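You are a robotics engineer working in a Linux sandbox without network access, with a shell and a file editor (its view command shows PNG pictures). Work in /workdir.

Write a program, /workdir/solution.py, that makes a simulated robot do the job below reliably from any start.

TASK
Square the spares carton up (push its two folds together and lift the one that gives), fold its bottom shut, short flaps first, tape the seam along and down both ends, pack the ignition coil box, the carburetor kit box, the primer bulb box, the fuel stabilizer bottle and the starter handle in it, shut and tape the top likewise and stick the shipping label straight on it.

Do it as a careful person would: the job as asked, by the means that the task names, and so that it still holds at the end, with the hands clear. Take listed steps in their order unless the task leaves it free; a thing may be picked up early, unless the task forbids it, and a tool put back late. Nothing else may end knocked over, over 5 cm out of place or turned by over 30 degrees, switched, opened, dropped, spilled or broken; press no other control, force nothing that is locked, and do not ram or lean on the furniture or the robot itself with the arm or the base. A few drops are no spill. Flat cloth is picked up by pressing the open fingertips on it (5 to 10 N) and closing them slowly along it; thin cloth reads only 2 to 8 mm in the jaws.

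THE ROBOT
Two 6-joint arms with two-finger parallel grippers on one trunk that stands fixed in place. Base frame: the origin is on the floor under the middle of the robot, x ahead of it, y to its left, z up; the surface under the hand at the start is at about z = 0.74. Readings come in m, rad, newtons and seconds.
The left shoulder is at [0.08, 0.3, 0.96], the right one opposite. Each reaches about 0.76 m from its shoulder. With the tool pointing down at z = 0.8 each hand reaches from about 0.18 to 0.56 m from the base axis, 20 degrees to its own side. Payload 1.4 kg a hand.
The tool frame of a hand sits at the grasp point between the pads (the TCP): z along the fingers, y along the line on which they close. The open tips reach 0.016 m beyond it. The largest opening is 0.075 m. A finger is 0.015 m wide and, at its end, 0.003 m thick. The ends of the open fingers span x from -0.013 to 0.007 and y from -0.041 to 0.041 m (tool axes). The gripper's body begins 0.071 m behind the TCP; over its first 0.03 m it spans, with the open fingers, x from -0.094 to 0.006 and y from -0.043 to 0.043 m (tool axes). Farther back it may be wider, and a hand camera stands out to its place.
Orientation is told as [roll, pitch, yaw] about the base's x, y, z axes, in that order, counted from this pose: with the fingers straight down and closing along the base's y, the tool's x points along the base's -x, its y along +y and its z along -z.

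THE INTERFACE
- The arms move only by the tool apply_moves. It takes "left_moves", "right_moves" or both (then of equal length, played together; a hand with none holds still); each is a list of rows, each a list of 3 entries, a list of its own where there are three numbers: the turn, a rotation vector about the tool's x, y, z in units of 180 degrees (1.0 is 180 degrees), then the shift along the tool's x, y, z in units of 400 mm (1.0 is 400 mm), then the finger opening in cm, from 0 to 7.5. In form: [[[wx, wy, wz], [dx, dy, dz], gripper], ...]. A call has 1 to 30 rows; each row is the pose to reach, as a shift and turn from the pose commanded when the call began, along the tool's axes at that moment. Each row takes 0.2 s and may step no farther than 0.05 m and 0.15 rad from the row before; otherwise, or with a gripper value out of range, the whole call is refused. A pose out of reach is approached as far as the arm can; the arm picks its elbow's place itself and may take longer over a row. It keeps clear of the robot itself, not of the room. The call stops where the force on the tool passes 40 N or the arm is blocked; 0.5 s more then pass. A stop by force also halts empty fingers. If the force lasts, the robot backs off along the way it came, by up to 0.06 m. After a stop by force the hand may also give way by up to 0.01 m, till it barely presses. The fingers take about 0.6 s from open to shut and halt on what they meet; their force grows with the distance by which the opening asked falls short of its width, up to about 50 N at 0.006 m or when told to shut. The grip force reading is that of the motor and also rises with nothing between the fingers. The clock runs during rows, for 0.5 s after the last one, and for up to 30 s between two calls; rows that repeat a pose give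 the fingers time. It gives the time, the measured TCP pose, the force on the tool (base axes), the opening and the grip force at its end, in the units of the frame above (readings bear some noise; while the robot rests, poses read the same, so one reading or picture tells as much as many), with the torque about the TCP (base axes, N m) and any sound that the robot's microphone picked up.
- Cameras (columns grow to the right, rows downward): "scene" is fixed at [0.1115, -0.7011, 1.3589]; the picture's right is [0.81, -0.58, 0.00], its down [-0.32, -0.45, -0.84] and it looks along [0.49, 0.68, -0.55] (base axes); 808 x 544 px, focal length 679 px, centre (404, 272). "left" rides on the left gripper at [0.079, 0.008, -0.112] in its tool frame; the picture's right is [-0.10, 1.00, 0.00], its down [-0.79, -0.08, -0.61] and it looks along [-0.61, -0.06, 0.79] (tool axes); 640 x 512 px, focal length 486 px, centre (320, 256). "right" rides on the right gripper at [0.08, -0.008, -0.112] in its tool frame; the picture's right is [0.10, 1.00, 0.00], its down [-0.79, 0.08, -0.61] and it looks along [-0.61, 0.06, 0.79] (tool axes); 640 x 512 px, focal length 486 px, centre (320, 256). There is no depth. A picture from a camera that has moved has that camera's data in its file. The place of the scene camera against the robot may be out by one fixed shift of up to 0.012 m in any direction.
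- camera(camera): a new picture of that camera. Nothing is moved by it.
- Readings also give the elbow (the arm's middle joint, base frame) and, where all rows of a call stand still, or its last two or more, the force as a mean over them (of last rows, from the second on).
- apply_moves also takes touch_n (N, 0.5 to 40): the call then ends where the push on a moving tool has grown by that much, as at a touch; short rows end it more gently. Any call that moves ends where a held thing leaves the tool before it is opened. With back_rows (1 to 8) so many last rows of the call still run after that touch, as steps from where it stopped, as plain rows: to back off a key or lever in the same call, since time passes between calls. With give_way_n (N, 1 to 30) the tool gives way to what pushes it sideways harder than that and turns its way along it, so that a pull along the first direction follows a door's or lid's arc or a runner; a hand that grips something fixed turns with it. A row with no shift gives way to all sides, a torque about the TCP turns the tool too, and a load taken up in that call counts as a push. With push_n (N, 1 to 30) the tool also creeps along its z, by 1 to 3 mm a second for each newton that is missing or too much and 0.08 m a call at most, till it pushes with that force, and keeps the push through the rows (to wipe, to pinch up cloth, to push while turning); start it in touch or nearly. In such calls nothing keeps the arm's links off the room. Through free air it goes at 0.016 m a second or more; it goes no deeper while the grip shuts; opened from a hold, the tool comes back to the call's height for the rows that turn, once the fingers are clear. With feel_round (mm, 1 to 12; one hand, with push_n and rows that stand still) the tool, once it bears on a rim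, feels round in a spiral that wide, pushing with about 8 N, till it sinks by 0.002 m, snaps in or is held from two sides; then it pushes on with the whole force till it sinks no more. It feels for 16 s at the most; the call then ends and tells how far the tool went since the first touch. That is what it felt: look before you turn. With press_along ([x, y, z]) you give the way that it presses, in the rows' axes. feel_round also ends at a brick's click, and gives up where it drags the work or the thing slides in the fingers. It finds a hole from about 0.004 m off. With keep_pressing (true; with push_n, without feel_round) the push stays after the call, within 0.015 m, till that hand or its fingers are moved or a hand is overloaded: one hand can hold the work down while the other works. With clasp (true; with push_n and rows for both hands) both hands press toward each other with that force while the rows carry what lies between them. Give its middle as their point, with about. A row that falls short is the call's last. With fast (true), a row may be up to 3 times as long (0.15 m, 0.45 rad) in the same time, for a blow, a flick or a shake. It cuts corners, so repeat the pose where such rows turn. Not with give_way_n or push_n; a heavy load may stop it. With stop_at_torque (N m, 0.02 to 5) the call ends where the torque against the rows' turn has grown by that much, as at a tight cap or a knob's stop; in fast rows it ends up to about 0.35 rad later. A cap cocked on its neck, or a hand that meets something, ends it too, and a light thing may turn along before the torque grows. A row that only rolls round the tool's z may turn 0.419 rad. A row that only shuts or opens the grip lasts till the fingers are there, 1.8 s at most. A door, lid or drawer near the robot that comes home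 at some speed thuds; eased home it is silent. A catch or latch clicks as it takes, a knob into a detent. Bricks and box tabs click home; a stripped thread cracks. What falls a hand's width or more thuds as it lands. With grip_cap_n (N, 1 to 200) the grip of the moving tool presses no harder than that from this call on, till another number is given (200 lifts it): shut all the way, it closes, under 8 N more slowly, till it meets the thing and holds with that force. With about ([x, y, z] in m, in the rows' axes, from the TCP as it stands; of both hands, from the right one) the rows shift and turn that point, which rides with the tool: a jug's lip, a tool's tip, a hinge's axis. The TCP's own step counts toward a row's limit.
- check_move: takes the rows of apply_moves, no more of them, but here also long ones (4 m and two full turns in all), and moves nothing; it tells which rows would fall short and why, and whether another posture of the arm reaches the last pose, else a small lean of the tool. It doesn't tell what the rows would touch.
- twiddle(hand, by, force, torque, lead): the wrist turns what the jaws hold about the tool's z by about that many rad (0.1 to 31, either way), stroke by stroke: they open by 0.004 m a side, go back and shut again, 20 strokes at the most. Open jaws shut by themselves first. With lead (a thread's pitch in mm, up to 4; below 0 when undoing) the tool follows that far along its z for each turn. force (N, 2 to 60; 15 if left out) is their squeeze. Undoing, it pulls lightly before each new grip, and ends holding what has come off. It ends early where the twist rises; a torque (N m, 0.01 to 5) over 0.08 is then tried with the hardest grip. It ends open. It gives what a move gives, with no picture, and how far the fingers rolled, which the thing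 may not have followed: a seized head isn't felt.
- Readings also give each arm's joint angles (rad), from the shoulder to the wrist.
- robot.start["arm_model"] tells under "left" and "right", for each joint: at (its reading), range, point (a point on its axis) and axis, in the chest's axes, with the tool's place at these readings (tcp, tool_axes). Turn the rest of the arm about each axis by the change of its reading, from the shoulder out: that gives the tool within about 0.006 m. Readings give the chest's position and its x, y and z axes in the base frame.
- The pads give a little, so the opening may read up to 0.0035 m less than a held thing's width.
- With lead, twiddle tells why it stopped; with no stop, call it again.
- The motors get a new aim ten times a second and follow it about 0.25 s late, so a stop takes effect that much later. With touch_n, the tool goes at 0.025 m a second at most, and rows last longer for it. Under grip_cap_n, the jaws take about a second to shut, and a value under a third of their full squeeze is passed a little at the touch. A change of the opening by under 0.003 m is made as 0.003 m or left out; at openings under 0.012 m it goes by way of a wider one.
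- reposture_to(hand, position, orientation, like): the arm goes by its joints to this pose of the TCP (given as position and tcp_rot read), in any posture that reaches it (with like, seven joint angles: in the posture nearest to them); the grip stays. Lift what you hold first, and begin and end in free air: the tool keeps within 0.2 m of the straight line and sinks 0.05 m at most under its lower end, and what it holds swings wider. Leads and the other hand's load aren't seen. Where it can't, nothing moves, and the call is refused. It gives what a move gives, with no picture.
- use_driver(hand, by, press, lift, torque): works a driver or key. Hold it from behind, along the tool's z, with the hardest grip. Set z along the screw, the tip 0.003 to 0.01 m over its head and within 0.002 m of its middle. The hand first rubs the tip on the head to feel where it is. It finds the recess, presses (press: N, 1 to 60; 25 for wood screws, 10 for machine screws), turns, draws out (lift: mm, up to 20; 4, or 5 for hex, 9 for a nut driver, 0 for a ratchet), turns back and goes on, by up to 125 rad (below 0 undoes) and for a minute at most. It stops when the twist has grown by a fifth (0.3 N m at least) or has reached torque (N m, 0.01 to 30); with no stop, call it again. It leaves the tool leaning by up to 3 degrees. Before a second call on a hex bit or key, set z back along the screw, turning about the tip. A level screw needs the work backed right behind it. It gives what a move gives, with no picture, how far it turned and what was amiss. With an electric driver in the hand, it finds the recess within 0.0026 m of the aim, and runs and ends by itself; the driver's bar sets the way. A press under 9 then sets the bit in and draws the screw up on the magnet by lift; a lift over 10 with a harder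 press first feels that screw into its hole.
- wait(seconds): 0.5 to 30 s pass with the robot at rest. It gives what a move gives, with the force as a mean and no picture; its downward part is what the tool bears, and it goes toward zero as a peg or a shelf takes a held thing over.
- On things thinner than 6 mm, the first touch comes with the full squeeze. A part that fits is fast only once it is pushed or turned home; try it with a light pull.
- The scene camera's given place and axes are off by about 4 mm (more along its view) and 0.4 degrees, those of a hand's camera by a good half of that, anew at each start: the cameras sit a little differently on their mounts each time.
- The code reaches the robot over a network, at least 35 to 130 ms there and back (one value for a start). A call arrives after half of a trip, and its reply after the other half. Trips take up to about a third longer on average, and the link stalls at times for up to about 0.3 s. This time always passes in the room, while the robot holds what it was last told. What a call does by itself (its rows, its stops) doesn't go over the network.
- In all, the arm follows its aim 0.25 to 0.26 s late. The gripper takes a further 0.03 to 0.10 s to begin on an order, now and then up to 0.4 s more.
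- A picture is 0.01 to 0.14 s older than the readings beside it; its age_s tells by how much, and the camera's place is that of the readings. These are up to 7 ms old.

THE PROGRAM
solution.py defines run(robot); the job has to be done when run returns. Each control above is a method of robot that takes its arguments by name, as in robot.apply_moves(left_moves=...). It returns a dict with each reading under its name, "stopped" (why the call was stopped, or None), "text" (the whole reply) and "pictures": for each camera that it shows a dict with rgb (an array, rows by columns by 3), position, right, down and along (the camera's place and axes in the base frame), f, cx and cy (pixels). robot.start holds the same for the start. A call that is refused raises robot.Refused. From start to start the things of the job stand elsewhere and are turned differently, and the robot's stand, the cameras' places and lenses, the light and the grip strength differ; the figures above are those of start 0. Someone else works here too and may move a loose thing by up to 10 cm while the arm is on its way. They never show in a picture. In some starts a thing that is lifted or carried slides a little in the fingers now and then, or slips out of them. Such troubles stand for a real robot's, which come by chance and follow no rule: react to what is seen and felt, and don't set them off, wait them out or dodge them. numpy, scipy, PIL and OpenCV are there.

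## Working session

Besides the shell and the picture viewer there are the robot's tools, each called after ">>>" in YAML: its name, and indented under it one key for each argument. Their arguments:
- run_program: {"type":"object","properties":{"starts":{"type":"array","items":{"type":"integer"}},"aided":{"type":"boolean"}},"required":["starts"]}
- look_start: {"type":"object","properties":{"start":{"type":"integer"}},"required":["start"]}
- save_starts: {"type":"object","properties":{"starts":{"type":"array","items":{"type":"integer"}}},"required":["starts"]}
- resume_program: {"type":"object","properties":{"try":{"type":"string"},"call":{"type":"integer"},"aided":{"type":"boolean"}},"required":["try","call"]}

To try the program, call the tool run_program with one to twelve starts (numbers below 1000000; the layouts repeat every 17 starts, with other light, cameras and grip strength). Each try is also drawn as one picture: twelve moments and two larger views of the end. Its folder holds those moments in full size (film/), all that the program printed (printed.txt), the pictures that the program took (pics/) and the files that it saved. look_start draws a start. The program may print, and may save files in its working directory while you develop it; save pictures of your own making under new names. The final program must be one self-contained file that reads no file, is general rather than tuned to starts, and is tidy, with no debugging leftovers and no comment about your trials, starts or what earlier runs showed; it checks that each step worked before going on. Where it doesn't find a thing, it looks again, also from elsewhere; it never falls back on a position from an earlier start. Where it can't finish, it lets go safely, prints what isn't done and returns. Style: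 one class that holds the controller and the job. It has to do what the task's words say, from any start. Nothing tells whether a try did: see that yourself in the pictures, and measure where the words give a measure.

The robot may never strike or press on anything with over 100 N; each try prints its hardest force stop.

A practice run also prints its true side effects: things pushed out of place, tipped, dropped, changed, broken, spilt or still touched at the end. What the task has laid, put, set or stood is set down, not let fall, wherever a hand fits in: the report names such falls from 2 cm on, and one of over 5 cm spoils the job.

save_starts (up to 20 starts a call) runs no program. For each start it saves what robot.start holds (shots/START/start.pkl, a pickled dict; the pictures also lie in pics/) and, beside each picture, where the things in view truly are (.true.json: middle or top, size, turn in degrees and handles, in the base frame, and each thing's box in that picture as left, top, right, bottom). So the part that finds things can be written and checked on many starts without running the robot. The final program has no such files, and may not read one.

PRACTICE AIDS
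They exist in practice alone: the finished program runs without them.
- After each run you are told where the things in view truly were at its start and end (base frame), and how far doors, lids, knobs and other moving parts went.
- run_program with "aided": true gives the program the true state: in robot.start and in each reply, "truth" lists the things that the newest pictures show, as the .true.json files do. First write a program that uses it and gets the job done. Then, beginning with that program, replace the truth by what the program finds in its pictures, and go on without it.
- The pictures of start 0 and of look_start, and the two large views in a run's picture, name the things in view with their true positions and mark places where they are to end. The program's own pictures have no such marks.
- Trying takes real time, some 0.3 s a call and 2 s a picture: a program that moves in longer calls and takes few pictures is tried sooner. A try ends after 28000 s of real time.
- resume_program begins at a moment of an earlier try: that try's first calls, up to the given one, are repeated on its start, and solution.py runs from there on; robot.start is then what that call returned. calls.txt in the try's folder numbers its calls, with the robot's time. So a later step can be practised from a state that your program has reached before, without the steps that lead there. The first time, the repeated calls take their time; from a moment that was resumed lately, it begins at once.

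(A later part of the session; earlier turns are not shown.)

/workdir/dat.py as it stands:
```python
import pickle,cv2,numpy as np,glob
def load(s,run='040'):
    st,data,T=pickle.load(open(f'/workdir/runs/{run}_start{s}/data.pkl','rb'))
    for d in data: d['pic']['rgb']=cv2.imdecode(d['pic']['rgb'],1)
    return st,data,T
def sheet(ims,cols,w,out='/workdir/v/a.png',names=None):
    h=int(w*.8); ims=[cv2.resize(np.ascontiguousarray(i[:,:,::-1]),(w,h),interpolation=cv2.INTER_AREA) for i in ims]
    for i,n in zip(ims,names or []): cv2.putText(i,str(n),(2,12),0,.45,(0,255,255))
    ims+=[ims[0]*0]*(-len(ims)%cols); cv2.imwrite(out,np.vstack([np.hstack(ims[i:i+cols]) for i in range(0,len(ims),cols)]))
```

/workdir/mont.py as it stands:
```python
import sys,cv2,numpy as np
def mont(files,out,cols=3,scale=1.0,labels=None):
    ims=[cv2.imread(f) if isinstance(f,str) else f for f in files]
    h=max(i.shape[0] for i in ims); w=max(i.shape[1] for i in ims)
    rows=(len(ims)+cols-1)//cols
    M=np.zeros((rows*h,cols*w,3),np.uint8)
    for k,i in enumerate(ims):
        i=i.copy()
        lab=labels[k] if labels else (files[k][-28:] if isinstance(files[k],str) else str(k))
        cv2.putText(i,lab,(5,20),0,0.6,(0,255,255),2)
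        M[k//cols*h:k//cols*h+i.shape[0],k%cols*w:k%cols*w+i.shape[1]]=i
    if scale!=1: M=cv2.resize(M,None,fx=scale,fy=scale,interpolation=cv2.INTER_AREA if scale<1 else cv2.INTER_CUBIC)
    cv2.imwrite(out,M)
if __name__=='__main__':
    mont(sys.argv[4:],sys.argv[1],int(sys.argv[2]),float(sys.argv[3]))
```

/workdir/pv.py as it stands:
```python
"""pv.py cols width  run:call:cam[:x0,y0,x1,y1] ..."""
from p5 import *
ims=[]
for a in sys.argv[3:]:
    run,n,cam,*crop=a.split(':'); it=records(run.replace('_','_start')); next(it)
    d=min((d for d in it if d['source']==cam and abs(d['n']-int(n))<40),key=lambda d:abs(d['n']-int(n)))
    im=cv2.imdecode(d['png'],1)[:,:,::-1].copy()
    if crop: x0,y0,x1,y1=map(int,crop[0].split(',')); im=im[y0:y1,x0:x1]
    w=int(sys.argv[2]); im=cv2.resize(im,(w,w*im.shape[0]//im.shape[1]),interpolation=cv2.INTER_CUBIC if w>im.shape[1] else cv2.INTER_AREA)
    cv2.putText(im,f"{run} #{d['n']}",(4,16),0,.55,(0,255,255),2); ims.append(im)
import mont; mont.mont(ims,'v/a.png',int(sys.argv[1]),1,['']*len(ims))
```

```bash
cd /workdir && cat src/h_tape.py src/i_pack.py
```

```text
    # ------------------------------------------------------------ taping

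    def hold_flaps(self, end, force=15.0):
        """The left hand's open fingers lay both long flaps down, near the end at which the tape will arrive."""
        top, along = seam(self.carton)
        R = frame(-along * sin(38) - UP * cos(38), along)
        way = [(touching(top + 0.068 * along + (0.056 * cos(a) + gap) * UP, UP, R), R, min(7.5, 200 * (0.076 - 0.056 * sin(a))),
                -UP * push) for a, gap, push in [(35, 0.035, 0), (35, 0.005, 0)] + [(a, 0, (a - 40) / 5) for a in range(45, 91, 9)]]
        self.travel("left", *way[0][:3])
        self.check_carton()
        self.maybe = [self.carton]
        self.move({"left": way[1:] + [(None, None, None, -force * UP)]}, speed=0.04, hold=2)
        flaps = self.carton.flaps.copy()
        flaps[end] = 90
        self.carton = altered(self.carton, flaps=flaps)

    def take_gun(self):
        if self.things["tape gun"].axes[2, 2] < 0:
            raise RuntimeError("the tape gun lies on its other side")
        self.take("right", "tape gun", GUN_GRASP)

    def return_gun(self):
        if "tape gun" in self.homes:
            if not self.hand["right"].load:
                self.take_gun()
            self.put("right", self.homes["tape gun"])

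    def tape(self, end):
        """Tapes a seam, puts the gun back and looks at the tape. A gun that has dropped and is hard to get is left till later."""
        if end not in self.sealed:
            self.roll_tape(end)
        self.park("left")
        if self.failures < 4:
            self.return_gun()
        if not self.tape_is_whole(end):
            if self.runs < 4 or end not in self.carton.taped:
                self.sealed.discard(end)
                raise RuntimeError("the tape has a gap, or doesn't hold the flaps down")
            print("The tape holds the flaps, but may have a gap.")
        self.runs = 0

    def tape_is_whole(self, end):
        """Whether the tape shows all along its way, and so holds the flaps down."""
        pictures = self.see_carton()
        shut = self.match("carton", altered(bent(self.carton, end, range(4), 90), taped={*self.carton.taped, end}), pictures)[0]
        far, _, near = tape_way(shut)
        for h, (spot, normal) in (("right", far[1:]), ("left", near[::2])):
            pictures += self.view(h, spot, 0.3, facing=normal, above=19)
        whole = all(self.tape_shows(shut, pictures))
        if whole or self.carton.flaps[end, LONG].min() > 75:
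            self.carton = shut
        return whole

    def tape_shows(self, carton, pictures):
        """For each stretch of the upper end's seam that is in sight, whether it has the tape's deeper colour."""
        (top, along), (far, _, near) = seam(carton), tape_way(carton)
        cells = [(spot - down * UP, normal) for spot, normal in (far[1:], near[::2]) for down in (0.005, 0.022)]
        cells += [(top + x * along, UP) for x in np.linspace(-0.096, 0.096, 11)]
        depths = [tape_depth(pictures, *cell, np.cross(UP, along), self.obstacles("carton")) for cell in cells]
        print("   tape", f"#{self.n}", np.round(depths, 2))  #D
        return [depth > 0.1 for depth in depths if not np.isnan(depth)]

    def roll_tape(self, end):
        """Rolls the tape on from end to end and cuts it, while the left hand holds the flaps and the carton.

        The roller goes round the edges without pressing, or it would shoot over them. The tape is heard to rip off
        the roll while it is being laid, and to snap when it is cut."""
        self.stand(end, self.slanted)
        self.park("left")
        self.take_gun()
        self.hold_flaps(end)
        self.trace("held")  #D
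        (top, along), (far, over, near) = seam(self.carton), tape_way(self.carton)
        across, aside = np.cross(UP, along), GUN_SAG + (0, 0, 0.006, -0.006)[self.runs % 4]
        shift = aside * across - 0.004 * UP

        def at(spot, normal, gap=0.0, force=0.0, drag=0.0, lean=None):
            p, R = gun_pose(GUN_GRASP, self.carton, spot, normal, gap, lean)
            return p + shift, R, 0, drag * np.cross(across, normal) - force * normal

        def backed(way, **options):
            self.move({"right": way, "left": [(None, None, None, -14 * UP - 0.7 * w[3] * vec(1, 1, 0)) for w in way]},
                      strict=False, **options)

        def touched(spot, normal):
            """How far along the face the roller is from a spot on it; the shift takes up how far it is off its line."""
            off = self.point("right") - shift - spot - ROLLER_RADIUS * normal
            print(f"   #{self.n} run {(spot + off - top) @ along:.3f} {(spot + off - top)[2]:.3f} n {off @ normal * 1e3:.1f} side {(off + shift) @ across * 1e3:.1f} Fn {-self.felt('right') @ normal:.1f} drag {self.felt('right') @ np.cross(across, normal):.1f} sh {(1e3 * shift).round()}")  #D
            shift[:] += 0.8 * normal * np.clip(off @ normal, -0.008, 0.008) - 0.4 * across * ((off + shift) @ across - aside)
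            return off @ np.cross(across, normal)

        def land(spot, normal):
            self.settle("right", within=0.002)
            backed([at(spot, normal, 0.004), at(spot, normal, 0, ROLLER_FORCE)], speed=0.03, hold=2)
            touched(spot, normal)
            backed([at(spot, normal, 0, ROLLER_FORCE)], hold=2)

        def roll(goal, normal):
            """Rolls on in steps till it is near the goal, and gives the spot reached.

            It pushes the harder the longer the roller sticks, and aims as much short as the roller ran ahead of its last aim."""
            onward, before, aimed, urge = np.cross(across, normal), -9, 9, 0
            for _ in range(20):
                run = touched(goal, normal)
                if run > -0.005:
                    return goal + run * onward
                before, urge = run, (urge + 1) * (run < before + 0.004)
                aimed = min(run + 0.03, 0.001 - np.clip(run - aimed, 0, 0.009))
                backed([at(goal + x * onward, normal, 0, ROLLER_FORCE, 1 + min(urge, 6)) for x in np.linspace(run, aimed, 4)[1:]], speed=0.05)
            raise RuntimeError("the tape gun doesn't roll on")

        def finish(face, following):
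            (_, last, normal), (first, _, onward) = face, following
            spot, edge = roll(last, normal), last + BRINK * onward
            backed([at(spot, normal), at(spot, normal, 0.006), *[at(edge, normal * cos(a) + onward * sin(a), 0.006) for a in (0, 30, 60, 90)],
                    at(first, onward, 0.006)], speed=0.04)
            land(first, onward)

        self.travel("right", *at(*far[::2], 0.012)[:3])
        self.see_held("right")  #D
        self.heard, self.runs = "", self.runs + 1
        land(*far[::2])
        self.trace("touch")  #D
        finish(far, over)
        roll(top - 0.02 * along, UP)
        self.trace("half")  #D
        if "rip" not in self.sounds():
            raise RuntimeError("the tape didn't stick")
        self.hold_aside([self.balls("right", self.solve("right", *pose)[0]) for pose in gun_poses(GUN_GRASP, self.carton)[5:]])
        finish(over, near)
        spot = roll(*near[1:])
        self.sounds()
        for lean in (-35, -30, -25, -20):
            backed([at(spot, along, 0, ROLLER_FORCE, lean=lean)], speed=0.05)
            if "snap" in self.sounds():
                break
        self.sealed.add(end)
        backed([at(spot, along, lean=lean), at(spot, along, 0.03, lean=lean)], speed=0.04)
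        self.move({"left": [(None, None, None, ZERO), (self.aim("left")[0] + 0.03 * UP,)]}, speed=0.06)

    def sounds(self):
        """What has been heard since this was last asked."""
        heard, self.heard = self.heard, ""
        return heard

    def hold_aside(self, gun_ways):
        """The left hand leaves the seam, which the tape holds by now, and presses on the carton beside it."""
        (top, along), (p, R) = seam(self.carton), self.aim("left")
        side, boxes = np.cross(along, UP), self.obstacles("carton")
        self.move({"left": [(p, R, None, ZERO), (p + 0.012 * UP,), (p + 0.012 * UP + 0.04 * side - 0.04 * R[:, 2],)]}, speed=0.06)
        spots = touching(top + 0.055 * side - 0.03 * along, UP, self.turns)
        k, _ = self.best("left", [(spots + rise * UP, self.turns, boxes, panels(self.carton), other)
                                  for rise, other in [(0.03, gun_ways[0])] + [(0, other) for other in gun_ways]],
                         0.5 * (1 + self.turns[:, 2, 2]))
        if k is None:
            raise RuntimeError("the left hand can't hold the carton beside the seam")
        self.travel("left", spots[k] + 0.03 * UP, self.turns[k], 0)
        self.move({"left": [(spots[k],), (None, None, None, -12 * UP)]}, speed=0.05)

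    # ------------------------------------------------------------ packing

    def plan_stowing(self, name, thing):
        axes, slot = about(UP, heading(seam(self.carton, 90)[1])), SPARES[name].slot
        goal = make_thing(self.carton.origin - (HEIGHT / 2 - 1.5 * CARD) * UP + axes @ slot, axes)
        return self.plan_move(name, thing, goal, HEIGHT + 0.03 - slot[2], np.sign(slot[1]) * vec(0, 5, 10, 14, 17))

    def packed(self, name):
        return box_distance(self.things[name].origin, [(self.carton.origin, self.carton.axes, vec(LENGTH, WIDTH, 1) / 2)])[0] < 0

    def pack(self, name):
        for tries in range(5):
            if self.packed(name):
                return
            self.stand(TOP, self.across)
            plan = self.things[name].axes[2, 2] > 0.5 and self.doubts[name] < 2 and self.plan_stowing(name, self.things[name])
            if plan and (plan.worth > 0.3 or tries):
                self.transfer(name, plan)
                self.trace("packed", plan.hand)  #D
                self.see_carton()
            else:
                self.bring(name, self.work_zone()[:1] + disc(self.across.origin, 0.15, 1), packing=True)
        raise RuntimeError(f"the {name} can't be put into the carton")

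    # ------------------------------------------------------------ the label

    @staticmethod
    def label_spot(carton, pinch):
        """Where the label is to lie: lengthwise on one of the flaps, with its y away from the end that is pinched."""
        top, along = seam(carton, 70)
        return make_thing(top + pinch.flap * LABEL_ASIDE * np.cross(along, UP), about(UP, heading(along) - 90))

    def label_pose(self, carton, pinch, angle, rise=0.0, back=0.0):
        """The tool pose in which the label's free end lies on its spot and the label rises from there at this angle."""
        span = 0.99 * (LABEL[1] - pinch.depth)
        place = vec(pinch.aside, LABEL[1] / 2 - span * cos(angle), span * sin(angle) + rise) - back * level(heading(pinch.axes[:, 2]))
        return gripping(self.label_spot(carton, pinch), (place - pinch.axes @ TIP, pinch.axes))

    def plan_label(self, name, bearing):
        """How the right hand pinches the label, by its end or else by a corner, so that it can also lay it on the carton
        when that has this bearing. The fingers meet the label tilted; it then lies in their plane, which slopes as it is laid."""
        thing, feeder, carton = self.things[name], self.things["label feeder"], standing(self.carton, origin=self.across.origin)
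        carton = shifted(carton, (0, 0, wrap(bearing - heading(carton.axes[:, 0]), 180)))
        depth, least = (0.022, 14) if name == "label" else (0.014, 28)
        skew, tilt, flip, slope = np.array(list(product((0, 45, -45, 60, -60, 75, -75), range(least, 50, 7), (0, 180), (12, 20, 28, 35)))).T
        G, flat = (about(UP, skew) @ about(X, -90 - angle) @ about(UP, flip) for angle in (tilt, 0))
        peel = np.where(skew[:, None] == 0, PEEL, CORNER_PEEL)
        pinches = [SimpleNamespace(aside=0.026 * np.sign(a), depth=depth, flap=1 if a > 0 else -1, slope=b, axes=about(X, -b) @ R, peel=c)
                   for a, b, c, R in zip(skew, slope, peel, flat)]
        g, back = LABEL_END + np.outer([pinch.aside for pinch in pinches], X) + depth * Y - G @ TIP, -flat[:, :, 2]
        boxes = self.obstacles("carton", "label feeder", "label", *SPARES) + moved(SHAPES["label feeder"][:1], feeder.origin, feeder.axes)
        stages = [(thing.origin + (g + shift) @ thing.axes.T, thing.axes @ G, boxes + panels(carton)) for shift in (ZERO, 0.04 * back, peel)]
        stages += [(*map(np.array, zip(*[self.label_pose(shifted(carton, (0, 0, twist)), pinch, *stage) for pinch in pinches])),
                    boxes, panels(carton)) for stage, twist in product(LAYING, (-4, 4))]
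        k, worth = self.best("right", stages, (tilt - least + abs(slope - 28)) / 25 + abs(skew) / 40 + (80 - bearing) / 100, 0)
        print("   label plan", bearing, k is not None and (skew[k], tilt[k], flip[k], slope[k]), round(worth, 2))  #D
        return SimpleNamespace(worth=worth, place=carton, way=k is not None and (g[k], G[k], back[k], pinches[k]))

    def see_label(self):
        """Looks whether the label juts from the feeder or has dropped against its front, and tells which of the two to go by."""
        feeder, pictures = self.things["label feeder"], [self.photo("scene")]
        edge = vec(*feeder.origin[:2], TABLE) + feeder.axes @ FEEDER_EDGE
        for facing in (-feeder.axes[:, 1], UP):
            pictures += self.view("right", edge, 0.3, facing=facing)
        guesses = [feeder]
        for lean in range(45, 86, 5):
            axes = feeder.axes @ about(X, lean) @ about(UP, 180)
            foot = edge + axes[:, 1] * FEEDER_EDGE[2] / sin(lean)
            guesses.append(make_thing(foot - axes @ (LABEL_END + LABEL[1] * Y), axes))
        self.things.pop("label", None)
        label, share = max((self.match("label", guess, pictures, spread=(0.015, 0.015, 8, 0.008)) for guess in guesses),
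                           key=lambda found: found[1])
        print("   label lies", label.origin + label.axes @ LABEL_BOX[0], label.axes[:, 2], round(share, 2), label.seen)  #D
        if share < 0.5:
            raise RuntimeError("the label is neither on the feeder nor against it")
        if label.axes[2, 2] > 0.9:
            return "label feeder"
        self.things["label"] = label
        return "label"

    def take_label(self, name, place, axes, back, pinch):
        """Pinches the label, coming along its plane, and draws it off the feeder."""
        self.nudge("right", grip=0, hold=6, grip_cap_n=200)
        self.empty_grip = self.reading["right_grasp_force"]
        self.approach("right", name, (place + (pinch.depth + 0.021) * back, axes), 3.0)
        thing = self.things[name]
        self.move({"right": [gripping(thing, (place + (pinch.depth + 0.011) * back, axes))]}, speed=0.04)
        self.settle("right")
        self.move({"right": [gripping(thing, (place, axes))]}, speed=0.04)
        self.trace("at label", "right")  #D
        self.nudge("right", grip=0, hold=5, strict=False, grip_cap_n=200)
        print("   label grip", self.reading["right_width"], self.reading["right_grasp_force"], self.empty_grip)  #D
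        self.trace("pinched", "right")  #D
        self.hold("right", "label")
        self.pinch = pinch
        self.things.pop("label", None)
        self.nudge("right", thing.axes @ pinch.peel, speed=0.05, strict=False)
        self.trace("peeled", "right")  #D
        hanging = np.array(list(product((-0.025 - pinch.aside, 0.025 - pinch.aside), (0.04, 0.07, 0.1), [0]))) @ about(X, pinch.slope + DROOP)
        self.hand["right"].held = np.c_[hanging @ pinch.axes + TIP, np.full(6, 0.015)]

    def see_pinch(self):
        """Looks from the left hand how far the label has turned between the fingers, so that it is laid straight all the same."""
        pinch, (p, R), sloped = self.pinch, self.pose("right"), about(X, -self.pinch.slope)

        def sheet(change):
            axes = R @ pinch.axes.T @ sloped @ about(UP, change[2]) @ about(X, -DROOP - change[3])
            return p + R @ TIP + axes @ vec(change[0] - pinch.aside, change[1] + LABEL[1] / 2 - pinch.depth, 0), axes, LABEL_BOX[2]

        middle, axes, _ = sheet(np.zeros(4))
        pictures = self.view("left", middle, 0.28, facing=axes[:, 2], held=False)
        change, share, seen = max((fit(lambda trial: [([sheet(trial)], "white")], vec(0, 0, twist, 0), vec(0.006, 0.006, 20, 5), pictures,
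                                       FAR, FURNITURE) for twist in (0, 18, -18)), key=lambda found: found[1])
        t = self.seen.get("shipping label"); print("   pinch seen", f"#{self.n}", change, round(share, 2), seen, round(heading(sheet(change)[1][:, 0]), 1), t and (t["yaw"], t["tilt"], (t["centre"] - sheet(change)[0]).round(3)))  #D
        for part in (1, 0.75, 0.5, 0.25) if share > 0.5 and seen > 30 and abs(change[2]) > 3 else ():
            turned = altered(pinch, axes=sloped @ about(UP, -part * change[2]) @ sloped.T @ pinch.axes)
            if all(self.solve("right", *self.label_pose(self.carton, turned, *stage))[1][0] > 0.02 for stage in LAYING):
                self.pinch = turned
                return

    def lay_label(self):
        """Lands the label's free end, lowers it taut, and lets go while the left hand holds it down."""
        def pose(*stage):
            return self.label_pose(self.carton, self.pinch, *stage)

        spot, boxes, steep = self.label_spot(self.carton, self.pinch), self.obstacles("carton"), self.pinch.slope + DROOP
        (across, along, _), spots = spot.axes.T, touching(spot.origin, UP, self.turns)
        self.travel("right", *pose(steep, 0.03))
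        self.see_pinch()
        low = arm_balls(self.arm["right"], self.solve("right", *pose(5))[0], hand_balls(-1, 0))
        k, _ = self.best("left", [(spots + x * along + z * UP, self.turns, boxes, panels(self.carton), other)
                                  for x, z, other in ((0.035, 0, low), (0.035, 0.03, low), (-0.05, 0, None))],
                         1 + self.turns[:, :, 2] @ unit(UP + 0.5 * along))
        if k is None:
            raise RuntimeError("the left hand can't press the label on")
        self.move({"right": [pose(steep, 0.03)]}, speed=0.06)
        self.check_carton()
        self.settle("right")
        self.trace("over spot", "right", "left")  #D
        self.move({"right": [pose(angle) for angle in np.linspace(steep, 5, 6)]}, speed=0.04)
        self.hold("right")
        self.travel("left", spots[k] + 0.035 * along + 0.03 * UP, self.turns[k], 0)
        self.move({"left": [(spots[k] + 0.035 * along,), (None, None, None, -6 * UP)]}, speed=0.05)
        self.nudge("right", grip=1.0, hold=2)
        self.move({"right": [pose(5, 0, 0.04), pose(5, 0.04, 0.04)]}, speed=0.04)
        self.park("right")
        way = [(None, None, None, ZERO), (self.aim("left")[0] + 0.008 * UP,)]
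        for i, x in enumerate(np.linspace(0.047, -0.047, 6)):
            for y in (0.025, 0, -0.025)[::1 - 2 * (i % 2)]:
                p = spots[k] + x * along + y * across
                way += [(p + gap * UP, None, None, -push * UP) for gap, push in (
                    (0.008, 0), (0, 2.4), (0, 4.8), (0, 4.8), (0, 2.4), (0.008, 0))]
        self.move({"left": way}, speed=0.14)
        self.nudge("left", 0.04 * UP)
        self.trace("labelled", "left")  #D

    def label(self):
        if not self.hand["right"].load:
            name = self.see_label() if self.failures else "label feeder"
            plan = self.good_enough((self.plan_label(name, bearing) for bearing in range(80, 19, -10)), 0.7)
            if not plan.way:
                raise RuntimeError("the label is out of reach")
            self.stand(TOP, plan.place)
            self.park("left")
            self.take_label(name, *plan.way)
        self.lay_label()

    def check_label(self):
        """Looks whether the label lies straight on the top."""
        self.see_carton()
        guess = self.label_spot(self.carton, self.pinch)
        pictures = [picture for h in HANDS for picture in self.view(h, guess.origin, 0.3, facing=UP)]
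        change, share, seen = fit(lambda trial: [(moved([(ZERO, *LABEL_BOX[1:])], **vars(shifted(guess, trial))), "white")],
                                  ZERO, POSE_SPREAD, pictures, FAR, FURNITURE)
        print("   label seen", change, round(share, 2), seen, self.T.get("shipping label", {}).get("yaw"))  #D
        if share < 0.5 or abs(change[2]) > 8:
            raise RuntimeError("the label doesn't lie straight on the carton")
```

```bash
cd /workdir && grep -n -i "label\|pinch" runs/106_start151/log.txt | cut -c1-220 | tail -20; echo; grep -n -B6 -A8 "STOP 888" runs/106_start87/log.txt | cut -c1-240
```

```text
7:   find label f #41 509 196 mm 108.0 deg 0.18 439 | 389 128 mm -131.3 deg 0.13 569
16:   find label f #41 498 198 mm 26.3 deg 0.17 240 | 544 -127 mm 19.5 deg 0.15 103
19:   find label f #67 -2 8 mm -0.2 deg 0.89 265 | -14 15 mm -113.7 deg 0.21 246
731:   label plan 80 False -inf
732:   label plan 70 False -inf
733:   label plan 60 False -inf
734:   label plan 50 (np.int64(45), np.int64(49), np.int64(180), np.int64(28)) -2.14
735:   label plan 40 (np.int64(45), np.int64(49), np.int64(180), np.int64(28)) -2.24
736:   label plan 30 (np.int64(60), np.int64(35), np.int64(180), np.int64(28)) -1.83
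737:   label plan 20 (np.int64(60), np.int64(35), np.int64(180), np.int64(28)) -1.93
742:   approach label f -2 7 mm 0.2 deg -> -2 6 mm -0.3 deg dz 0 0.3 9 []
743:   find label f #1444 1 8 mm 0.1 deg 0.92 168
744:== at label #1451 unseen
747:   label grip 0.0 49.6 38.5
748:== pinched #1454 unseen
754:   pinch seen #1461 [ 0.0025 -0.0036 -1.0452 -3.3101] 0.76 50 -64.7 (-54.0, 42, array([-0.002, -0.   ,  0.   ]))
758:== labelled #1485 at [0.382 0.006 0.79 ] x 28.3 z [-0.  0.  1.] skew 90 bot [? ? ? ?] top [90 89 90 89]
761:MARK labelling the carton call 1485 t 2563.5 cpu 280
763:   label seen [-0.0046 -0.005   5.0308] 0.87 104 -56.0
764:MARK checking the label call 1494 t 2579.1 cpu 282

1102-  TEXT 883 ['head pan, tilt: [0.152, 1.031]']
1103-  TEXT 884 ['head pan, tilt: [0.152, 1.031]']
1104-  TEXT 885 ['head pan, tilt: [0.152, 1.031]']
1105-== at label #887 at [ 0.392 -0.002  0.79 ] x -101.5 z [-0.  0.  1.] skew 88 bot [? ? ? ?] top [90 90 90 90]
1106-  #887 t=1571.9 l pt [0.27  0.446 1.035] e [-2.5 -2.7 -2. ] deg [-0.6 -0.   0.4] F [0.3, 0.1, 1.3] w 0.0 38.7
1107-  #887 t=1571.9 r pt [ 0.387 -0.362  0.815] e [0.8 1.5 0.2] deg [-0.  -0.1  0.4] F [-1.7, -0.4, 0.0] w 0.03 0.1
1108:  STOP 888 ['head pan, tilt: [0.152, 1.031]', 'stopped in row 2 (right hand): the force on the tool passed its limit at 41 N (the readings are from after the stop); the commanded pose is now the measured one']
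1109-  TEXT 889 ['head pan, tilt: [0.152, 1.031]']
1110-  TEXT 890 ['head pan, tilt: [0.152, 1.031]']
1111-   label grip 0.0001 50.0 38.4
1112-== pinched #892 at [ 0.392 -0.002  0.79 ] x -101.5 z [-0.  0.  1.] skew 88 bot [? ? ? ?] top [90 90 90 90]
1113-  #892 t=1575.0 l pt [0.271 0.445 1.035] e [ 0.2 -0.3 -0. ] deg [ 0.   0.  -0.1] F [0.6, -0.7, -0.3] w 0.0 38.5
1114-  #892 t=1575.0 r pt [ 0.398 -0.365  0.832] e [-0.  0. -0.] deg [-0. -0.  0.] F [-1.3, -0.7, 2.7] w 0.0001 50.0
1115-  TEXT 893 ['head pan, tilt: [0.152, 1.031]']
1116-== peeled #895 at [ 0.392 -0.002  0.79 ] x -101.5 z [-0.  0.  1.] skew 88 bot [? ? ? ?] top [90 90 90 90]
```

```bash
cd /workdir && cat src/e_look.py
```

```text
    # ------------------------------------------------------------ seeing

    def photo(self, source, held=True):
        """Takes a picture; the arms are left out of it, and so is what they hold unless held is False."""
        shot = self.robot.camera(camera=source)["pictures"][source]
        picture = SimpleNamespace(source=source, focal=shot["f"], centre=vec(shot["cx"], shot["cy"]), told=camera_pose(shot))
        if source in HANDS:
            arm, (eye, axes) = self.arm[source], picture.told
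            R = axes @ arm.mount[1].T
            q = inverse(arm, eye - R @ arm.mount[0], R)[0]
            picture.q = q[0] + FLEX * (own_weight(arm, q) + self.load_torques(source, q, self.hand[source].push))[0]
        self.place_cameras([picture])
        cover = []
        for h, hand in self.hand.items():
            carried = np.r_[hand_balls(SIDE[h], 100 * self.reading[h + "_width"]), hand.held[:None if held else 0]]
            centres, radii = arm_balls(self.arm[h], self.posture(h), carried)
            cover += list(centres[0][:, None] + (radii + (0.006 if h == source else 0.015))[:, None, None] * unit(CUBE))
        hidden = shadow(picture, cover)
        hidden[410:] |= source in HANDS
        picture.image = develop(shot["rgb"], hidden)
        if self.tints:
            balance(picture, self.tints[source])
        self.keep(picture, shot, cover)  #D
        return picture

    def photos(self, **options):
        return [self.photo(source, **options) for source in ("scene", *HANDS)]

    def place_cameras(self, pictures):
        """Gives pictures the places from which they were truly taken."""
        for picture in pictures:
            if picture.source == "scene":
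                picture.eye, picture.axes = picture.told[0] + self.scene_error[:3], picture.told[1] @ turn(self.scene_error[3:])
        for h, arm in self.arm.items():
            own = [picture for picture in pictures if picture.source == h]
            if own:
                p, R, _, _ = forward(arm, np.array([picture.q for picture in own]) + arm.error[:6])
                eyes = p + arm.error[6:9] + R @ (arm.mount[0] + arm.error[9:12])
                for picture, eye, axes in zip(own, eyes, R @ arm.mount[1] @ turn(arm.error[12:])):
                    picture.eye, picture.axes = eye, axes

    def view(self, h, target, distance, unlike=(), facing=ZERO, held=True, above=11):
        """Takes a hand, with its fingers shut, to look at a spot, and gives its picture in a list (empty if it can't).

        The arm's posture is as little like those of the pictures given as can be, or else near the present one.
        Where the spot is on a face, facing is its normal. It shows so many degrees above the picture's middle."""
        arm, hand, boxes = self.arm[h], self.hand[h], self.obstacles()
        backs = np.array([level(bearing) * cos(angle) + UP * sin(angle) for bearing in range(0, 360, 15) for angle in range(30, 79, 12)])
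        R = np.array([frame(-back, np.cross(back, UP)) for back in backs])[:, None] @ about(UP, np.arange(0, 360, 20))
        R = R.reshape(-1, 3, 3) @ (arm.mount[1] @ about(X, above)).T
        eyes = np.repeat(target + distance * backs, 18, 0)
        p = eyes - R @ arm.mount[0]
        q, others = self.solve(h, p, R)[0], [picture.q for picture in unlike if picture.source == h]
        costs = -0.5 * np.min([norm((q - other) * vec(1.5, 1, 1, 1, 1, 0.6)) for other in others], 0) if others else 0
        costs = costs + 0.08 * np.abs(q - hand.q).sum(1) + 2 * np.maximum(0.1 - SIDE[h] * (p - target)[:, 1], 0)
        costs = costs + 2 * blocked(eyes, eyes + 0.6 * (target - eyes), self.obstacles("unknown"), 1) - 2 * np.repeat(backs @ facing, 18)
        for _ in range(3):
            k, worth = self.best(h, [(p, R, boxes, (), self.balls(OTHER[h]))], costs, 0)
            if k is None:
                break
            if self.route(h, q[k], 0) is not None:
                self.travel(h, p[k], R[k], 0)
                return [self.photo(h, held)]
            costs = costs + 9 * (norm(q - q[k]) < 0.6)
        print("   no view", h, target)  #D
        return []

    def scan(self, bearings, reaches):
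        """Pictures of the table round both arms."""
        pictures = []
        for h in HANDS:
            for bearing, reach in product(bearings, reaches):
                pictures += self.view(h, COLUMN * vec(1, SIDE[h], 1) + reach * level(SIDE[h] * bearing) + TABLE * UP, 0.52)
            self.park(h)
        return pictures

    def match(self, name, thing, pictures, reaches=FAR, spread=(*POSE_SPREAD, 1e-5)):
        """The thing as it best fits the pictures near where it is thought to be, and how well it fits, from 0 to 1.

        The spread tells how far off its x, y, turn and height may be. The gun's handle and roll must both fit,
        since either alone looks the same when it is turned."""
        def changed(values):
            new = shifted(thing, values)
            if name != "carton":
                return altered(new, origin=new.origin + values[3] * UP)
            return altered(standing(new, skew=new.skew + values[3]), flaps=new.flaps + values[4:].reshape(2, 4))

        if name == "carton":
            loose = [1e-3 if end in thing.taped else 12 if (2 * end - 1) * thing.axes[2, 2] > 0.5 else 1 for end in (BOTTOM, TOP)]
            spread = (*POSE_SPREAD, 1 if thing.taped else 8, *np.repeat(loose, 4))
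        spread, others = np.array(spread), self.obstacles(name, "unknown")
        values, share, seen = fit(lambda trial: parts_of(name, changed(trial)), 0 * spread, spread, pictures, reaches, others)
        for part in parts_of(name, changed(values)) * (name == "tape gun"):
            _, own, points = fit(lambda _: [part], (), (), pictures, (), others)
            share = min(share, 0.25 + own * min(1, points / 20))
        return altered(changed(values), seen=seen), share * min(1, seen / 30)

    def seek(self, name, thing, pictures, reach):
        """The likeliest poses of a thing within reach of where it was."""
        face = thing.axes @ SHAPES[name][0][1] if name == "leaflet" else np.eye(3)
        bearings = np.arange(-60, 61, 10) if name == "carton" and reach < 0.5 else np.arange(0, 360, 10)
        others = self.obstacles(name, "unknown")[1:]
        changes = search(parts_of(name, thing), thing.origin, face, pictures, others, reach, bearings, self.on_table, self.random)
        return [shifted(thing, change) for change in changes]

    def find(self, name, guesses, pictures, reach=0.2):
        """The best match to one of the guesses, or, where none is good, to what lies within reach of them."""
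        def better(old, new):
            """A match that is tried later has to be clearly better, and for the carton not just by showing less of it."""
            old_worth, new_worth = ((2 * share - 1) * thing.seen for thing, share in (old, new))
            return new if new[1] > old[1] + 0.02 and (name != "carton" or new_worth > old_worth) else old

        def likeliest():
            return reduce(better, found)

        found = [self.match(name, guess, pictures) for guess in guesses if reach < 0.5]
        for guess in guesses:
            if not found or likeliest()[1] < (0.8 if name == "carton" else 0.7):
                found += [self.match(name, pose, pictures, (0.08, 0.05) * (name == "leaflet") + FAR)
                          for pose in self.seek(name, guess, pictures, reach)]
        found += [self.match(name, twin, pictures) for twin in twins(name, likeliest()[0])]
        self.judge(name, found)  #D
        return likeliest()

    def calibrate(self, pictures, reaches):
        """Fits the errors of the arms and cameras to the pictures of the things that are known; tells how well they fit."""
        things = {name: thing for name, thing in self.things.items() if name in LOOKS} | {"carton": self.carton}

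        def build(values):
            self.arm["left"].error, self.arm["right"].error, self.scene_error = np.split(values[:36], [15, 30])
            self.place_cameras(pictures)
            return [part for (name, thing), change in zip(things.items(), values[36:].reshape(-1, 3))
                    for part in parts_of(name, shifted(thing, change))]

        now = np.r_[self.arm["left"].error, self.arm["right"].error, self.scene_error, np.zeros(3 * len(things))]
        spread = np.r_[ARM_SPREAD, ARM_SPREAD, SCENE_SPREAD, np.tile(POSE_SPREAD, len(things))]
        values, share, _ = fit(build, now, spread, pictures, reaches, FURNITURE)
        self.things.update({name: shifted(thing, change) for (name, thing), change in zip(things.items(), values[36:].reshape(-1, 3))})
        self.carton = self.things.pop("carton")
        for h in HANDS:
            self.hand[h].q = self.posture(h)
        print("   calibrated", len(pictures), round(share, 2))  #D
        return share

    def slot_depth(self, carton, pictures):
        """How much darker the flat carton is where the slots between the flaps of its upper layer should be."""
        middle, along, _, half = walls(carton)
        spots = middle[3] - along[3] * half[3] + np.outer(np.r_[0.056:0.115:0.006, -0.056:-0.115:-0.006], carton.axes[:, 2])
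        spots = spots[:, None] + np.outer(np.linspace(-0.012, 0.012, 17), along[0])
        values = np.concatenate([sample(picture.image, project(picture, spots)[0]) for picture in pictures])
        light = values[values[..., 3].min(1) == 255, :, 2]
        return np.sum(np.median(light, 1) - light.min(1))

    def learn_tints(self, pictures):
        """Takes each camera's tint from the table round the flat carton."""
        spots = (self.carton.origin + self.random.uniform(-0.27, 0.27, (3000, 3))) * vec(1, 1, 0) + TABLE * UP
        spots = spots[np.abs(box_distance(spots, panels(self.carton)).min(1) - 0.04) < 0.025]
        self.tints = {source: table_tint([picture for picture in pictures if picture.source == source], spots)
                      for source in ("scene", *HANDS)}
        for picture in pictures:
            balance(picture, self.tints[picture.source])

    def find_flat_carton(self, pictures):
        """Finds the flat carton and, from it, roughly the errors of the arms and cameras; adds to the pictures."""
        self.carton = self.seek("carton", flat_carton(0.3, 0, 0), pictures, 0.7)[0]
        for h in HANDS:
            for _ in range(3):
                pictures += self.view(h, self.carton.origin, 0.48, pictures)
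            self.park(h)
        self.calibrate(pictures, (0.05, 0.04) + FAR)
        self.carton = max((shifted(self.carton, (0, 0, a)) for a in (0, 180)), key=lambda c: self.slot_depth(c, pictures))
        if self.calibrate(pictures, FAR) < 0.65:
            raise RuntimeError("the flat carton wasn't seen well")
        self.learn_tints(pictures)

    def find_table(self, pictures):
        """Fits the table's top, from the leaflet that stands near its back edge."""
        leaflet = self.things["leaflet"]
        guess = altered(leaflet, origin=leaflet.origin - 0.195 * leaflet.axes[:, 1])

        def top(change):
            return [(shifted(guess, change).origin, shifted(guess, change).axes, vec(0.6, 0.345, 0.0005))]

        change, share, seen = fit(lambda trial: [(top(trial), "bare")], ZERO, vec(0.04, 0.04, 8), pictures,
                           (0.12, 0.08, 0.05, 0.03, 0.02), self.obstacles()[1:])
        print("   table", change, round(share, 2), seen)  #D
        self.table = top(change)[0]

    def survey(self):
        """Finds all things, and from them the errors of the arms and cameras. The hands stay high till all is known."""
        self.things, self.carton, self.tints = {"unknown": make_thing(ZERO, np.eye(3))}, None, {}
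        for h in HANDS:
            self.park(h)
        pictures = [self.photo("scene")]
        for scan in SCANS:
            pictures += self.scan(*scan)
            if self.carton is None:
                self.find_flat_carton(pictures)
            for least in (0.5, 0.38):
                for name in [name for name in ON_TABLE if name not in self.things]:
                    thing, share = self.find(name, [make_thing(vec(0.3, 0, TABLE), np.eye(3))], pictures, 0.7)
                    if share > (least if name == "leaflet" or scan == SCANS[-1] else 0.5):
                        self.things[name] = thing
                self.calibrate(pictures, FAR)
            missing = [name for name in ON_TABLE if name not in self.things]
            if not missing:
                break
        else:
            raise RuntimeError("not found: " + ", ".join(missing))
        del self.things["unknown"]
        self.find_table(pictures)
        for h, names in (("left", list(SPARES)[:3]), ("right", ("tape gun", "label feeder"))):
            for distance in (0.26, 0.33, 0.26, 0.33):
                pictures += self.view(h, self.carton.origin, distance, pictures)
            for name in names:
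                pictures += self.view(h, self.things[name].origin, 0.26, pictures)
            self.park(h)
        self.calibrate(pictures, NEAR)
        if self.match("carton", self.carton, pictures, ())[1] < 0.7:
            raise RuntimeError("the carton has moved while it was being looked at")

    def see_carton(self):
        """Looks where the carton is and in which of the states that it may be in, and at what lies round it; gives the pictures."""
        pictures = []
        for tips in ((), (), (90, 180, 270)):
            for h in HANDS:
                if not self.hand[h].load:
                    pictures += self.view(h, self.carton.origin, 0.44, pictures)
            pictures.append(self.photo("scene"))
            tipped = [standing(self.carton, axes=self.carton.axes @ about(X, tip)) for tip in tips if self.carton.skew > 75]
            carton, share = self.find("carton", [self.carton, *self.maybe, *tipped], pictures)
            if share > 0.55:
                self.carton, self.maybe = carton, []
                break
        else:
            raise RuntimeError("the carton isn't seen as it should be")
        for name, thing in self.things.items():
            there, share = self.match(name, thing, pictures, ())
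            if there.seen > 25 and share < 0.25 and not self.packed(name):
                there, share = self.find(name, [thing], pictures)
                self.things[name] = there if share > 0.7 and norm(there.origin - thing.origin) < 0.13 else thing
        return pictures

    def check_carton(self):
        """Makes sure, just before it is touched, that the carton is still where it was."""
        pictures = self.photos()
        if any(self.match("carton", self.carton, pictures, reaches)[1] < least for reaches, least in (((), 0.3), (NEAR, 0.4))):
            carton, share = self.find("carton", [self.carton], pictures)
            if share > 0.5 and np.ptp([walls(carton)[0], walls(self.carton)[0]], axis=0).max() > 0.012:
                self.carton = carton
                raise RuntimeError("the carton has been moved")

    def see_near(self, name, h, guess, enough=0.5):
        """The thing as it lies near a guess, on whichever of its sides, or None; looks from as many places as it takes."""
        guesses, pictures, likely = [lying(name, guess.origin, axes) for axes in (guess.axes, *RESTS[name])], [], guess
        for distance, count, least in ((0.3, 1, 0.7), (0.42, 4, 0.85), (0.3, 4, enough)):
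            pictures += self.view(h, vec(*likely.origin[:2], TABLE), distance, pictures) + [self.photo("scene")]
            thing, share = self.find(name, guesses[:count], pictures)
            if share > least - 0.02 * self.failures and self.on_table(thing.origin) > -0.02:
                return thing
            likely = thing if share > 0.35 and count > 1 else guess
        return None

    def see(self, name, h):
        """Looks where a thing lies: near where it was, else all over the table."""
        thing, pictures = self.see_near(name, h, self.things[name]), []
        for scan in SCANS:
            if thing is None:
                pictures += self.scan(*scan)
                likely, share = self.find(name, [lying(name, vec(0.3, 0), axes) for axes in RESTS[name]], pictures, 0.7)
                thing = self.see_near(name, HANDS[int(likely.origin[1] < 0)], likely, 0.7) if share > 0.3 else None
        if thing is None:
            raise RuntimeError(f"the {name} isn't to be seen")
        self.things[name] = thing
        return thing

    def approach(self, h, name, grasp, grip):
        """Takes a hand to a pose that is given in a thing's axes, and makes sure from there where the thing lies."""
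        old = self.things[name]
        self.travel(h, *gripping(old, grasp), grip)
        pictures = [self.photo(h)]
        (thing, share), *others = [self.match(name, pose, pictures, spread=(0.008, 0.008, 8, 0.006)) for pose in [old] + twins(name, old)]
        print("   approach", name[:7], self.off(name, old), "->", self.off(name, thing), "dz %.0f" % (1e3 * (thing.origin[2] - TABLE)), round(share, 2), thing.seen, [round(o[1], 2) for o in others])  #D
        if share > max([0.6] + [other - 0.15 for _, other in others]) and apart(thing, old) < 0.015:
            self.things[name] = thing
            return
        self.doubts[name] += 1
        if apart(self.see(name, h), old) > 0.015:
            raise RuntimeError(f"the {name} wasn't where it had been")
        self.travel(h, *gripping(self.things[name], grasp), grip)

    def see_held(self, h):
        """Looks how far a spare sits off its planned place between the fingers."""
        name, (place, axes) = self.hand[h].load, self.hand[h].grasp

        def grasp(change):
            return place + axes @ vec(change[0], 0, change[1]), axes @ about(Y, change[2])

        if name in SPARES:
            change, share, _ = fit(lambda trial: parts_of(name, self.held_thing(h, grasp(trial))), ZERO, vec(0.008, 0.005, 6),
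                                   [self.photo(h, held=False)], NEAR, FURNITURE)
            print("   held", name[:7], f"#{self.n}", change, round(share, 2))  #D
            if share > 0.8:
                self.hold(h, name, grasp(0.7 * change[0] * X))
```

```bash
cd /workdir && for r in 101 103 106; do for d in runs/${r}_start*; do [ -d $d ] || continue; s=${d##*start}; echo -n "$d L$((s%17)) "; grep -h "label seen" $d/log.txt | tail -1 | tr '\n' ' '; grep -h "pinch seen" $d/log.txt | tail -1 | cut -c14-75 | tr '\n' ' '; grep -h "== end" $d/log.txt | sed 's/.* x \([-0-9.]*\) z.*/cx \1/'; done; done; grep -n "approach label\|label plan" runs/106_start87/log.txt | cut -c1-200; ls runs/106_start87 | grep -i label
```

```text
runs/101_start100 L15 cx -122.6
runs/101_start79 L11    label seen [-0.0011  0.0019 -1.2259] 0.68 99 -13.0  #802 [-0.      0.0017 -1.7344 -3.4686] 1.0 58 -12.1 (-12.0, 4 cx -101.6
runs/101_start80 L12    label seen [ 0.0061 -0.0085 -1.8857] 0.87 108 -12.0  #798 [-0.0001 -0.0031 -0.2231 -3.3513] 0.69 51 -10.7 (-11.0,  == end #834 unseen
runs/101_start81 L13    label seen [-0.0029  0.0005 -0.762 ] 1.0 101 -11.0  #744 [-0.0033 -0.0005 -0.7233 -3.4036] 1.0 55 -11.7 (-11.0, 4 == end #778 unseen
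runs/101_start82 L14    label seen [ 0.0073  0.0058 -2.1092] 0.86 106 -14.0  #1010 [-0.0066  0.0034 -1.3489 -3.7546] 1.0 58 -12.9 (-13.0,  == end #1046 unseen
runs/101_start84 L16    label seen [ 0.002  -0.      0.3638] 0.86 105 -10.0  #764 [ 0.0008 -0.0006 -0.2032 -3.3506] 1.0 55 -11.0 (-11.0, 4 == end #800 unseen
runs/101_start85 L0    label seen [ 0.0052  0.0035 -2.1791] 0.99 108 -13.0  #974 [-0.0038  0.0002 -0.8587 -3.4536] 1.0 57 -13.1 (-13.0, 4 cx -101.8
runs/101_start86 L1    label seen [-0.0007  0.0046 -2.1299] 0.94 110 -13.0  #812 [-0.0057  0.0072  0.3248 -5.5724] 0.86 59 -11.6 (-12.0,  cx -100.9
runs/101_start90 L5    label seen [-0.0028 -0.0039 -1.1244] 0.91 105 -10.0  #931 [ 0.0005 -0.0011 -1.3096 -3.7469] 1.0 53 -10.7 (-10.0, 4 == end #967 unseen
runs/101_start91 L6    label seen [ 0.0023 -0.0069 -0.3343] 1.0 109 -51.0  #831 [ 0.0035  0.0006 -1.0459 -0.7881] 0.98 48 -52.3 (-52.0,  == end #868 unseen
runs/101_start94 L9    label seen [ 0.0066 -0.0052 -0.478 ] 0.93 104 -13.0  #860 [-0.0011 -0.0042  0.1075 -2.4136] 1.0 53 -11.9 (-12.0, 4 cx -102.7
runs/101_start95 L10    label seen [-0.0018  0.     -3.0449] 0.92 101 -16.0  #942 [ 0.0076  0.0021 -1.3822 -4.7678] 1.0 51 -15.9 (-16.0, 4 == end #977 unseen
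runs/103_start101 L16    label seen [ 0.0062  0.0027 -1.7312] 0.99 110 -12.0  #750 [ 0.0015  0.0001 -0.4551 -3.7209] 1.0 56 -11.0 (-11.0, 4 == end #786 unseen
runs/103_start117 L15 cx -93.0
runs/103_start134 L15    label seen [ 0.0083 -0.0092 -2.6247] 0.86 109 -66.0  #1041 [  0.0073  -0.0089   5.8288 -10.3152] 0.93 44 -58.2 (-5 == end #1077 unseen
runs/103_start87 L2 cx -119.5
runs/103_start88 L3    label seen [ 0.0026  0.0011 -2.1004] 0.85 111 -12.0  #908 [-0.0019  0.0018 -1.7057 -3.0703] 0.81 57 -12.9 (-13.0,  == end #943 unseen
runs/103_start89 L4    label seen [ 0.0023 -0.0034 -1.1934] 0.99 105 -9.0  #824 [ 0.001  -0.0034 -0.2186 -5.4057] 1.0 53 -10.4 (-10.0, 4 == end #860 unseen
runs/103_start92 L7    label seen [ 0.0049  0.0011 -1.6645] 0.88 112 -62.0  #875 [ 0.0012  0.0025  0.6219 -2.9897] 1.0 49 -63.0 (-63.0, 4 == end #912 unseen
runs/103_start93 L8 cx -91.1
runs/103_start96 L11    label seen [ 0.0073  0.005  -1.7823] 0.94 110 -12.0  #835 [ 0.      0.0061 -0.9652 -3.4359] 1.0 58 -12.0 (-12.0, 4 == end #871 unseen
runs/103_start97 L12    label seen [ 0.0014 -0.0048 -0.7783] 0.66 104 -11.0  #835 [ 0.0044 -0.0018 -0.9155 -3.6457] 1.0 52 -11.0 (-11.0, 4 == end #870 unseen
runs/103_start98 L13    label seen [-0.0043 -0.0022 -0.5823] 0.94 105 -11.0  #934 [ 0.0012  0.0003 -0.9785 -3.3603] 0.75 55 -11.6 (-12.0,  cx -100.9
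runs/103_start99 L14    label seen [-0.0048  0.0016 -2.8222] 0.91 101 -14.0  #942 [-0.0063  0.0041 -2.3003 -3.0902] 1.0 57 -13.5 (-14.0, 4 == end #977 unseen
runs/106_start102 L0    label seen [ 0.0037 -0.0059 -1.8744] 1.0 110 -13.0  #964 [ 0.0035 -0.0013 -0.779  -4.4741] 0.74 53 -11.6 (-13.0,  cx -101.7
runs/106_start103 L1    label seen [-0.      0.0051 -1.1599] 1.0 110 -12.0  #867 [-0.0013  0.0045 -0.6648 -4.5408] 1.0 57 -12.8 (-13.0, 4 cx -101.2
runs/106_start104 L2    label seen [-0.004   0.0008 -1.0857] 1.0 103 -12.0  #909 [ 0.0007  0.0045 -1.4955 -3.3528] 0.91 56 -12.7 (-13.0,  cx -100.9
runs/106_start105 L3    label seen [ 0.0004 -0.0003 -2.2119] 0.71 107 -14.0  #873 [-0.0033 -0.0018 -1.4155 -4.1257] 1.0 54 -12.9 (-13.0, 4 cx -102.4
runs/106_start106 L4    label seen [-0.0054 -0.0017 -1.6524] 0.88 104 -12.0  #822 [-0.0005 -0.0025 -0.7399 -4.5553] 1.0 53 -11.8 (-12.0, 4 == end #855 unseen
runs/106_start107 L5    label seen [-0.0006  0.0009 -0.7496] 0.95 107 -11.0  #887 [-0.0019 -0.0007 -1.0489 -4.7422] 1.0 54 -10.8 (-11.0, 4 == end #921 unseen
runs/106_start108 L6    label seen [ 0.0033 -0.0044  0.6084] 0.9 110 -52.0  #832 [ 0.0009 -0.0041 -0.6732 -0.8476] 0.98 47 -54.3 (-53.0,  == end #869 unseen
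runs/106_start109 L7    label seen [ 0.0092 -0.0018 -3.5048] 0.98 108 -61.0  #862 [ 0.0094 -0.0003 -1.1834 -3.6264] 1.0 51 -64.2 (-65.0, 4 == end #899 unseen
runs/106_start117 L15    label seen [-0.0067  0.      0.7504] 1.0 107 -35.0  #1094 [-0.0058 -0.0089  7.9339 -4.1622] 1.0 42 -32.8 (-26.0,  cx 53.0
runs/106_start151 L15    label seen [-0.0046 -0.005   5.0308] 0.87 104 -56.0  #1461 [ 0.0025 -0.0036 -1.0452 -3.3101] 0.76 50 -64.7 (-54.0, == end #1498 unseen
runs/106_start87 L2    label seen [-0.0019 -0.0003 -0.766 ] 0.99 107 -13.0  #899 [-0.0001 -0.0008 -1.2139 -3.4987] 1.0 54 -12.1 (-12.0, 4 cx -102.1
runs/106_start93 L8    label seen [ 0.0091 -0.0002 -2.297 ] 0.97 111 -14.0  #839 [ 0.0004  0.0021 -1.3033 -2.9353] 1.0 55 -14.3 (-14.0, 4 == end #875 unseen
1081:   label plan 80 (np.int64(0), np.int64(49), np.int64(180), np.int64(28)) 0.22
1082:   label plan 70 (np.int64(0), np.int64(49), np.int64(180), np.int64(28)) 0.12
1083:   label plan 60 (np.int64(0), np.int64(49), np.int64(180), np.int64(28)) 0.02
1084:   label plan 50 (np.int64(0), np.int64(49), np.int64(180), np.int64(28)) -0.08
1085:   label plan 40 (np.int64(0), np.int64(49), np.int64(180), np.int64(28)) -0.21
1086:   label plan 30 (np.int64(0), np.int64(49), np.int64(180), np.int64(28)) -0.28
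1087:   label plan 20 (np.int64(0), np.int64(49), np.int64(0), np.int64(28)) -0.44
1101:   approach label f -3 3 mm -0.0 deg -> -3 1 mm 0.1 deg dz 0 0.98 143 []
s24_at label_right.jpg
s24_at label_scene.jpg
s28_labelled_left.jpg
s28_labelled_scene.jpg
```

```bash
cd /workdir && cat p5.py | head -40; python3 pv.py 3 520 106_151:1461:left 106_117:1094:left 103_134:1041:left; ls -la v/a.png
```

```text
"""offline harness on pics.pkl / states.pkl"""
import glob,sys,time,os,pickle
os.chdir('/workdir')
from dat import sheet
exec(''.join(open(f).read() for f in sorted(glob.glob('/workdir/src/[a-z]_*.py'))))
class Rob:
    rows=0; Refused=Exception
def records(run):
    f=open(f'/workdir/runs/{run}/pics.pkl','rb'); yield pickle.load(f)
    try:
        while True: yield pickle.load(f)
    except EOFError: pass
def setup(run,call=10**6,lo=0,hi=None,rgb=False):
    it=records(run); r=Rob(); r.start=next(it); os.makedirs('tmp/p',exist_ok=True); os.chdir('tmp/p'); P=Dev(r,state=(run,call)); os.chdir('/workdir'); pics=[]
    P.save=lambda:0
    for d in it:
        if not lo<=d['n']<=(hi or call): continue
        p=SimpleNamespace(**d); im=cv2.imdecode(p.png,1)
        hid=shadow(p,p.cover); hid[410:]|=p.source in HANDS; p.image=develop(im,hid); pics.append(p)
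        if rgb: p.rgb=im
        del p.png
    P.place_cameras(pics)
    if run<'072' and pics: P.learn_tints(pics)
    else:
        for p in pics: balance(p,P.tints[p.source])
    return P,pics
def draw(P,p,name,thing,size=None,mag=1):
    im=cv2.resize(p.rgb,None,fx=mag,fy=mag,interpolation=cv2.INTER_CUBIC); U=[]
    for b,c in parts_of(name,thing):
        w,pl,px,nm=outline(p,b,P.obstacles(name,'unknown'))
        if not len(w): continue
        sc=p.focal/max(norm(b[0][0]-p.eye),.15); off,vis=find_edges(p,c,px,nm,max(3,round(.006*sc))); U+=list(px[vis])
        for u,o,v in zip(px,off,vis):
            if v: cv2.circle(im,tuple((u*mag*16-8).astype(int)),24,(0,255,0) if abs(o)<max(2,.003*sc) else (255,0,255),-1,cv2.LINE_AA,4)
    if len(U)<8: return None
    if size is None: return im
    c=(np.min(U,0)+np.max(U,0))/2*mag; s=int(max(np.ptp(U,axis=0).max()*1.3,size)*mag)
    return cv2.getRectSubPix(im,(int(s*1.25),s),tuple(c))
-rw-r--r-- 1 agent agent 851433 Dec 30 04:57 v/a.png
```

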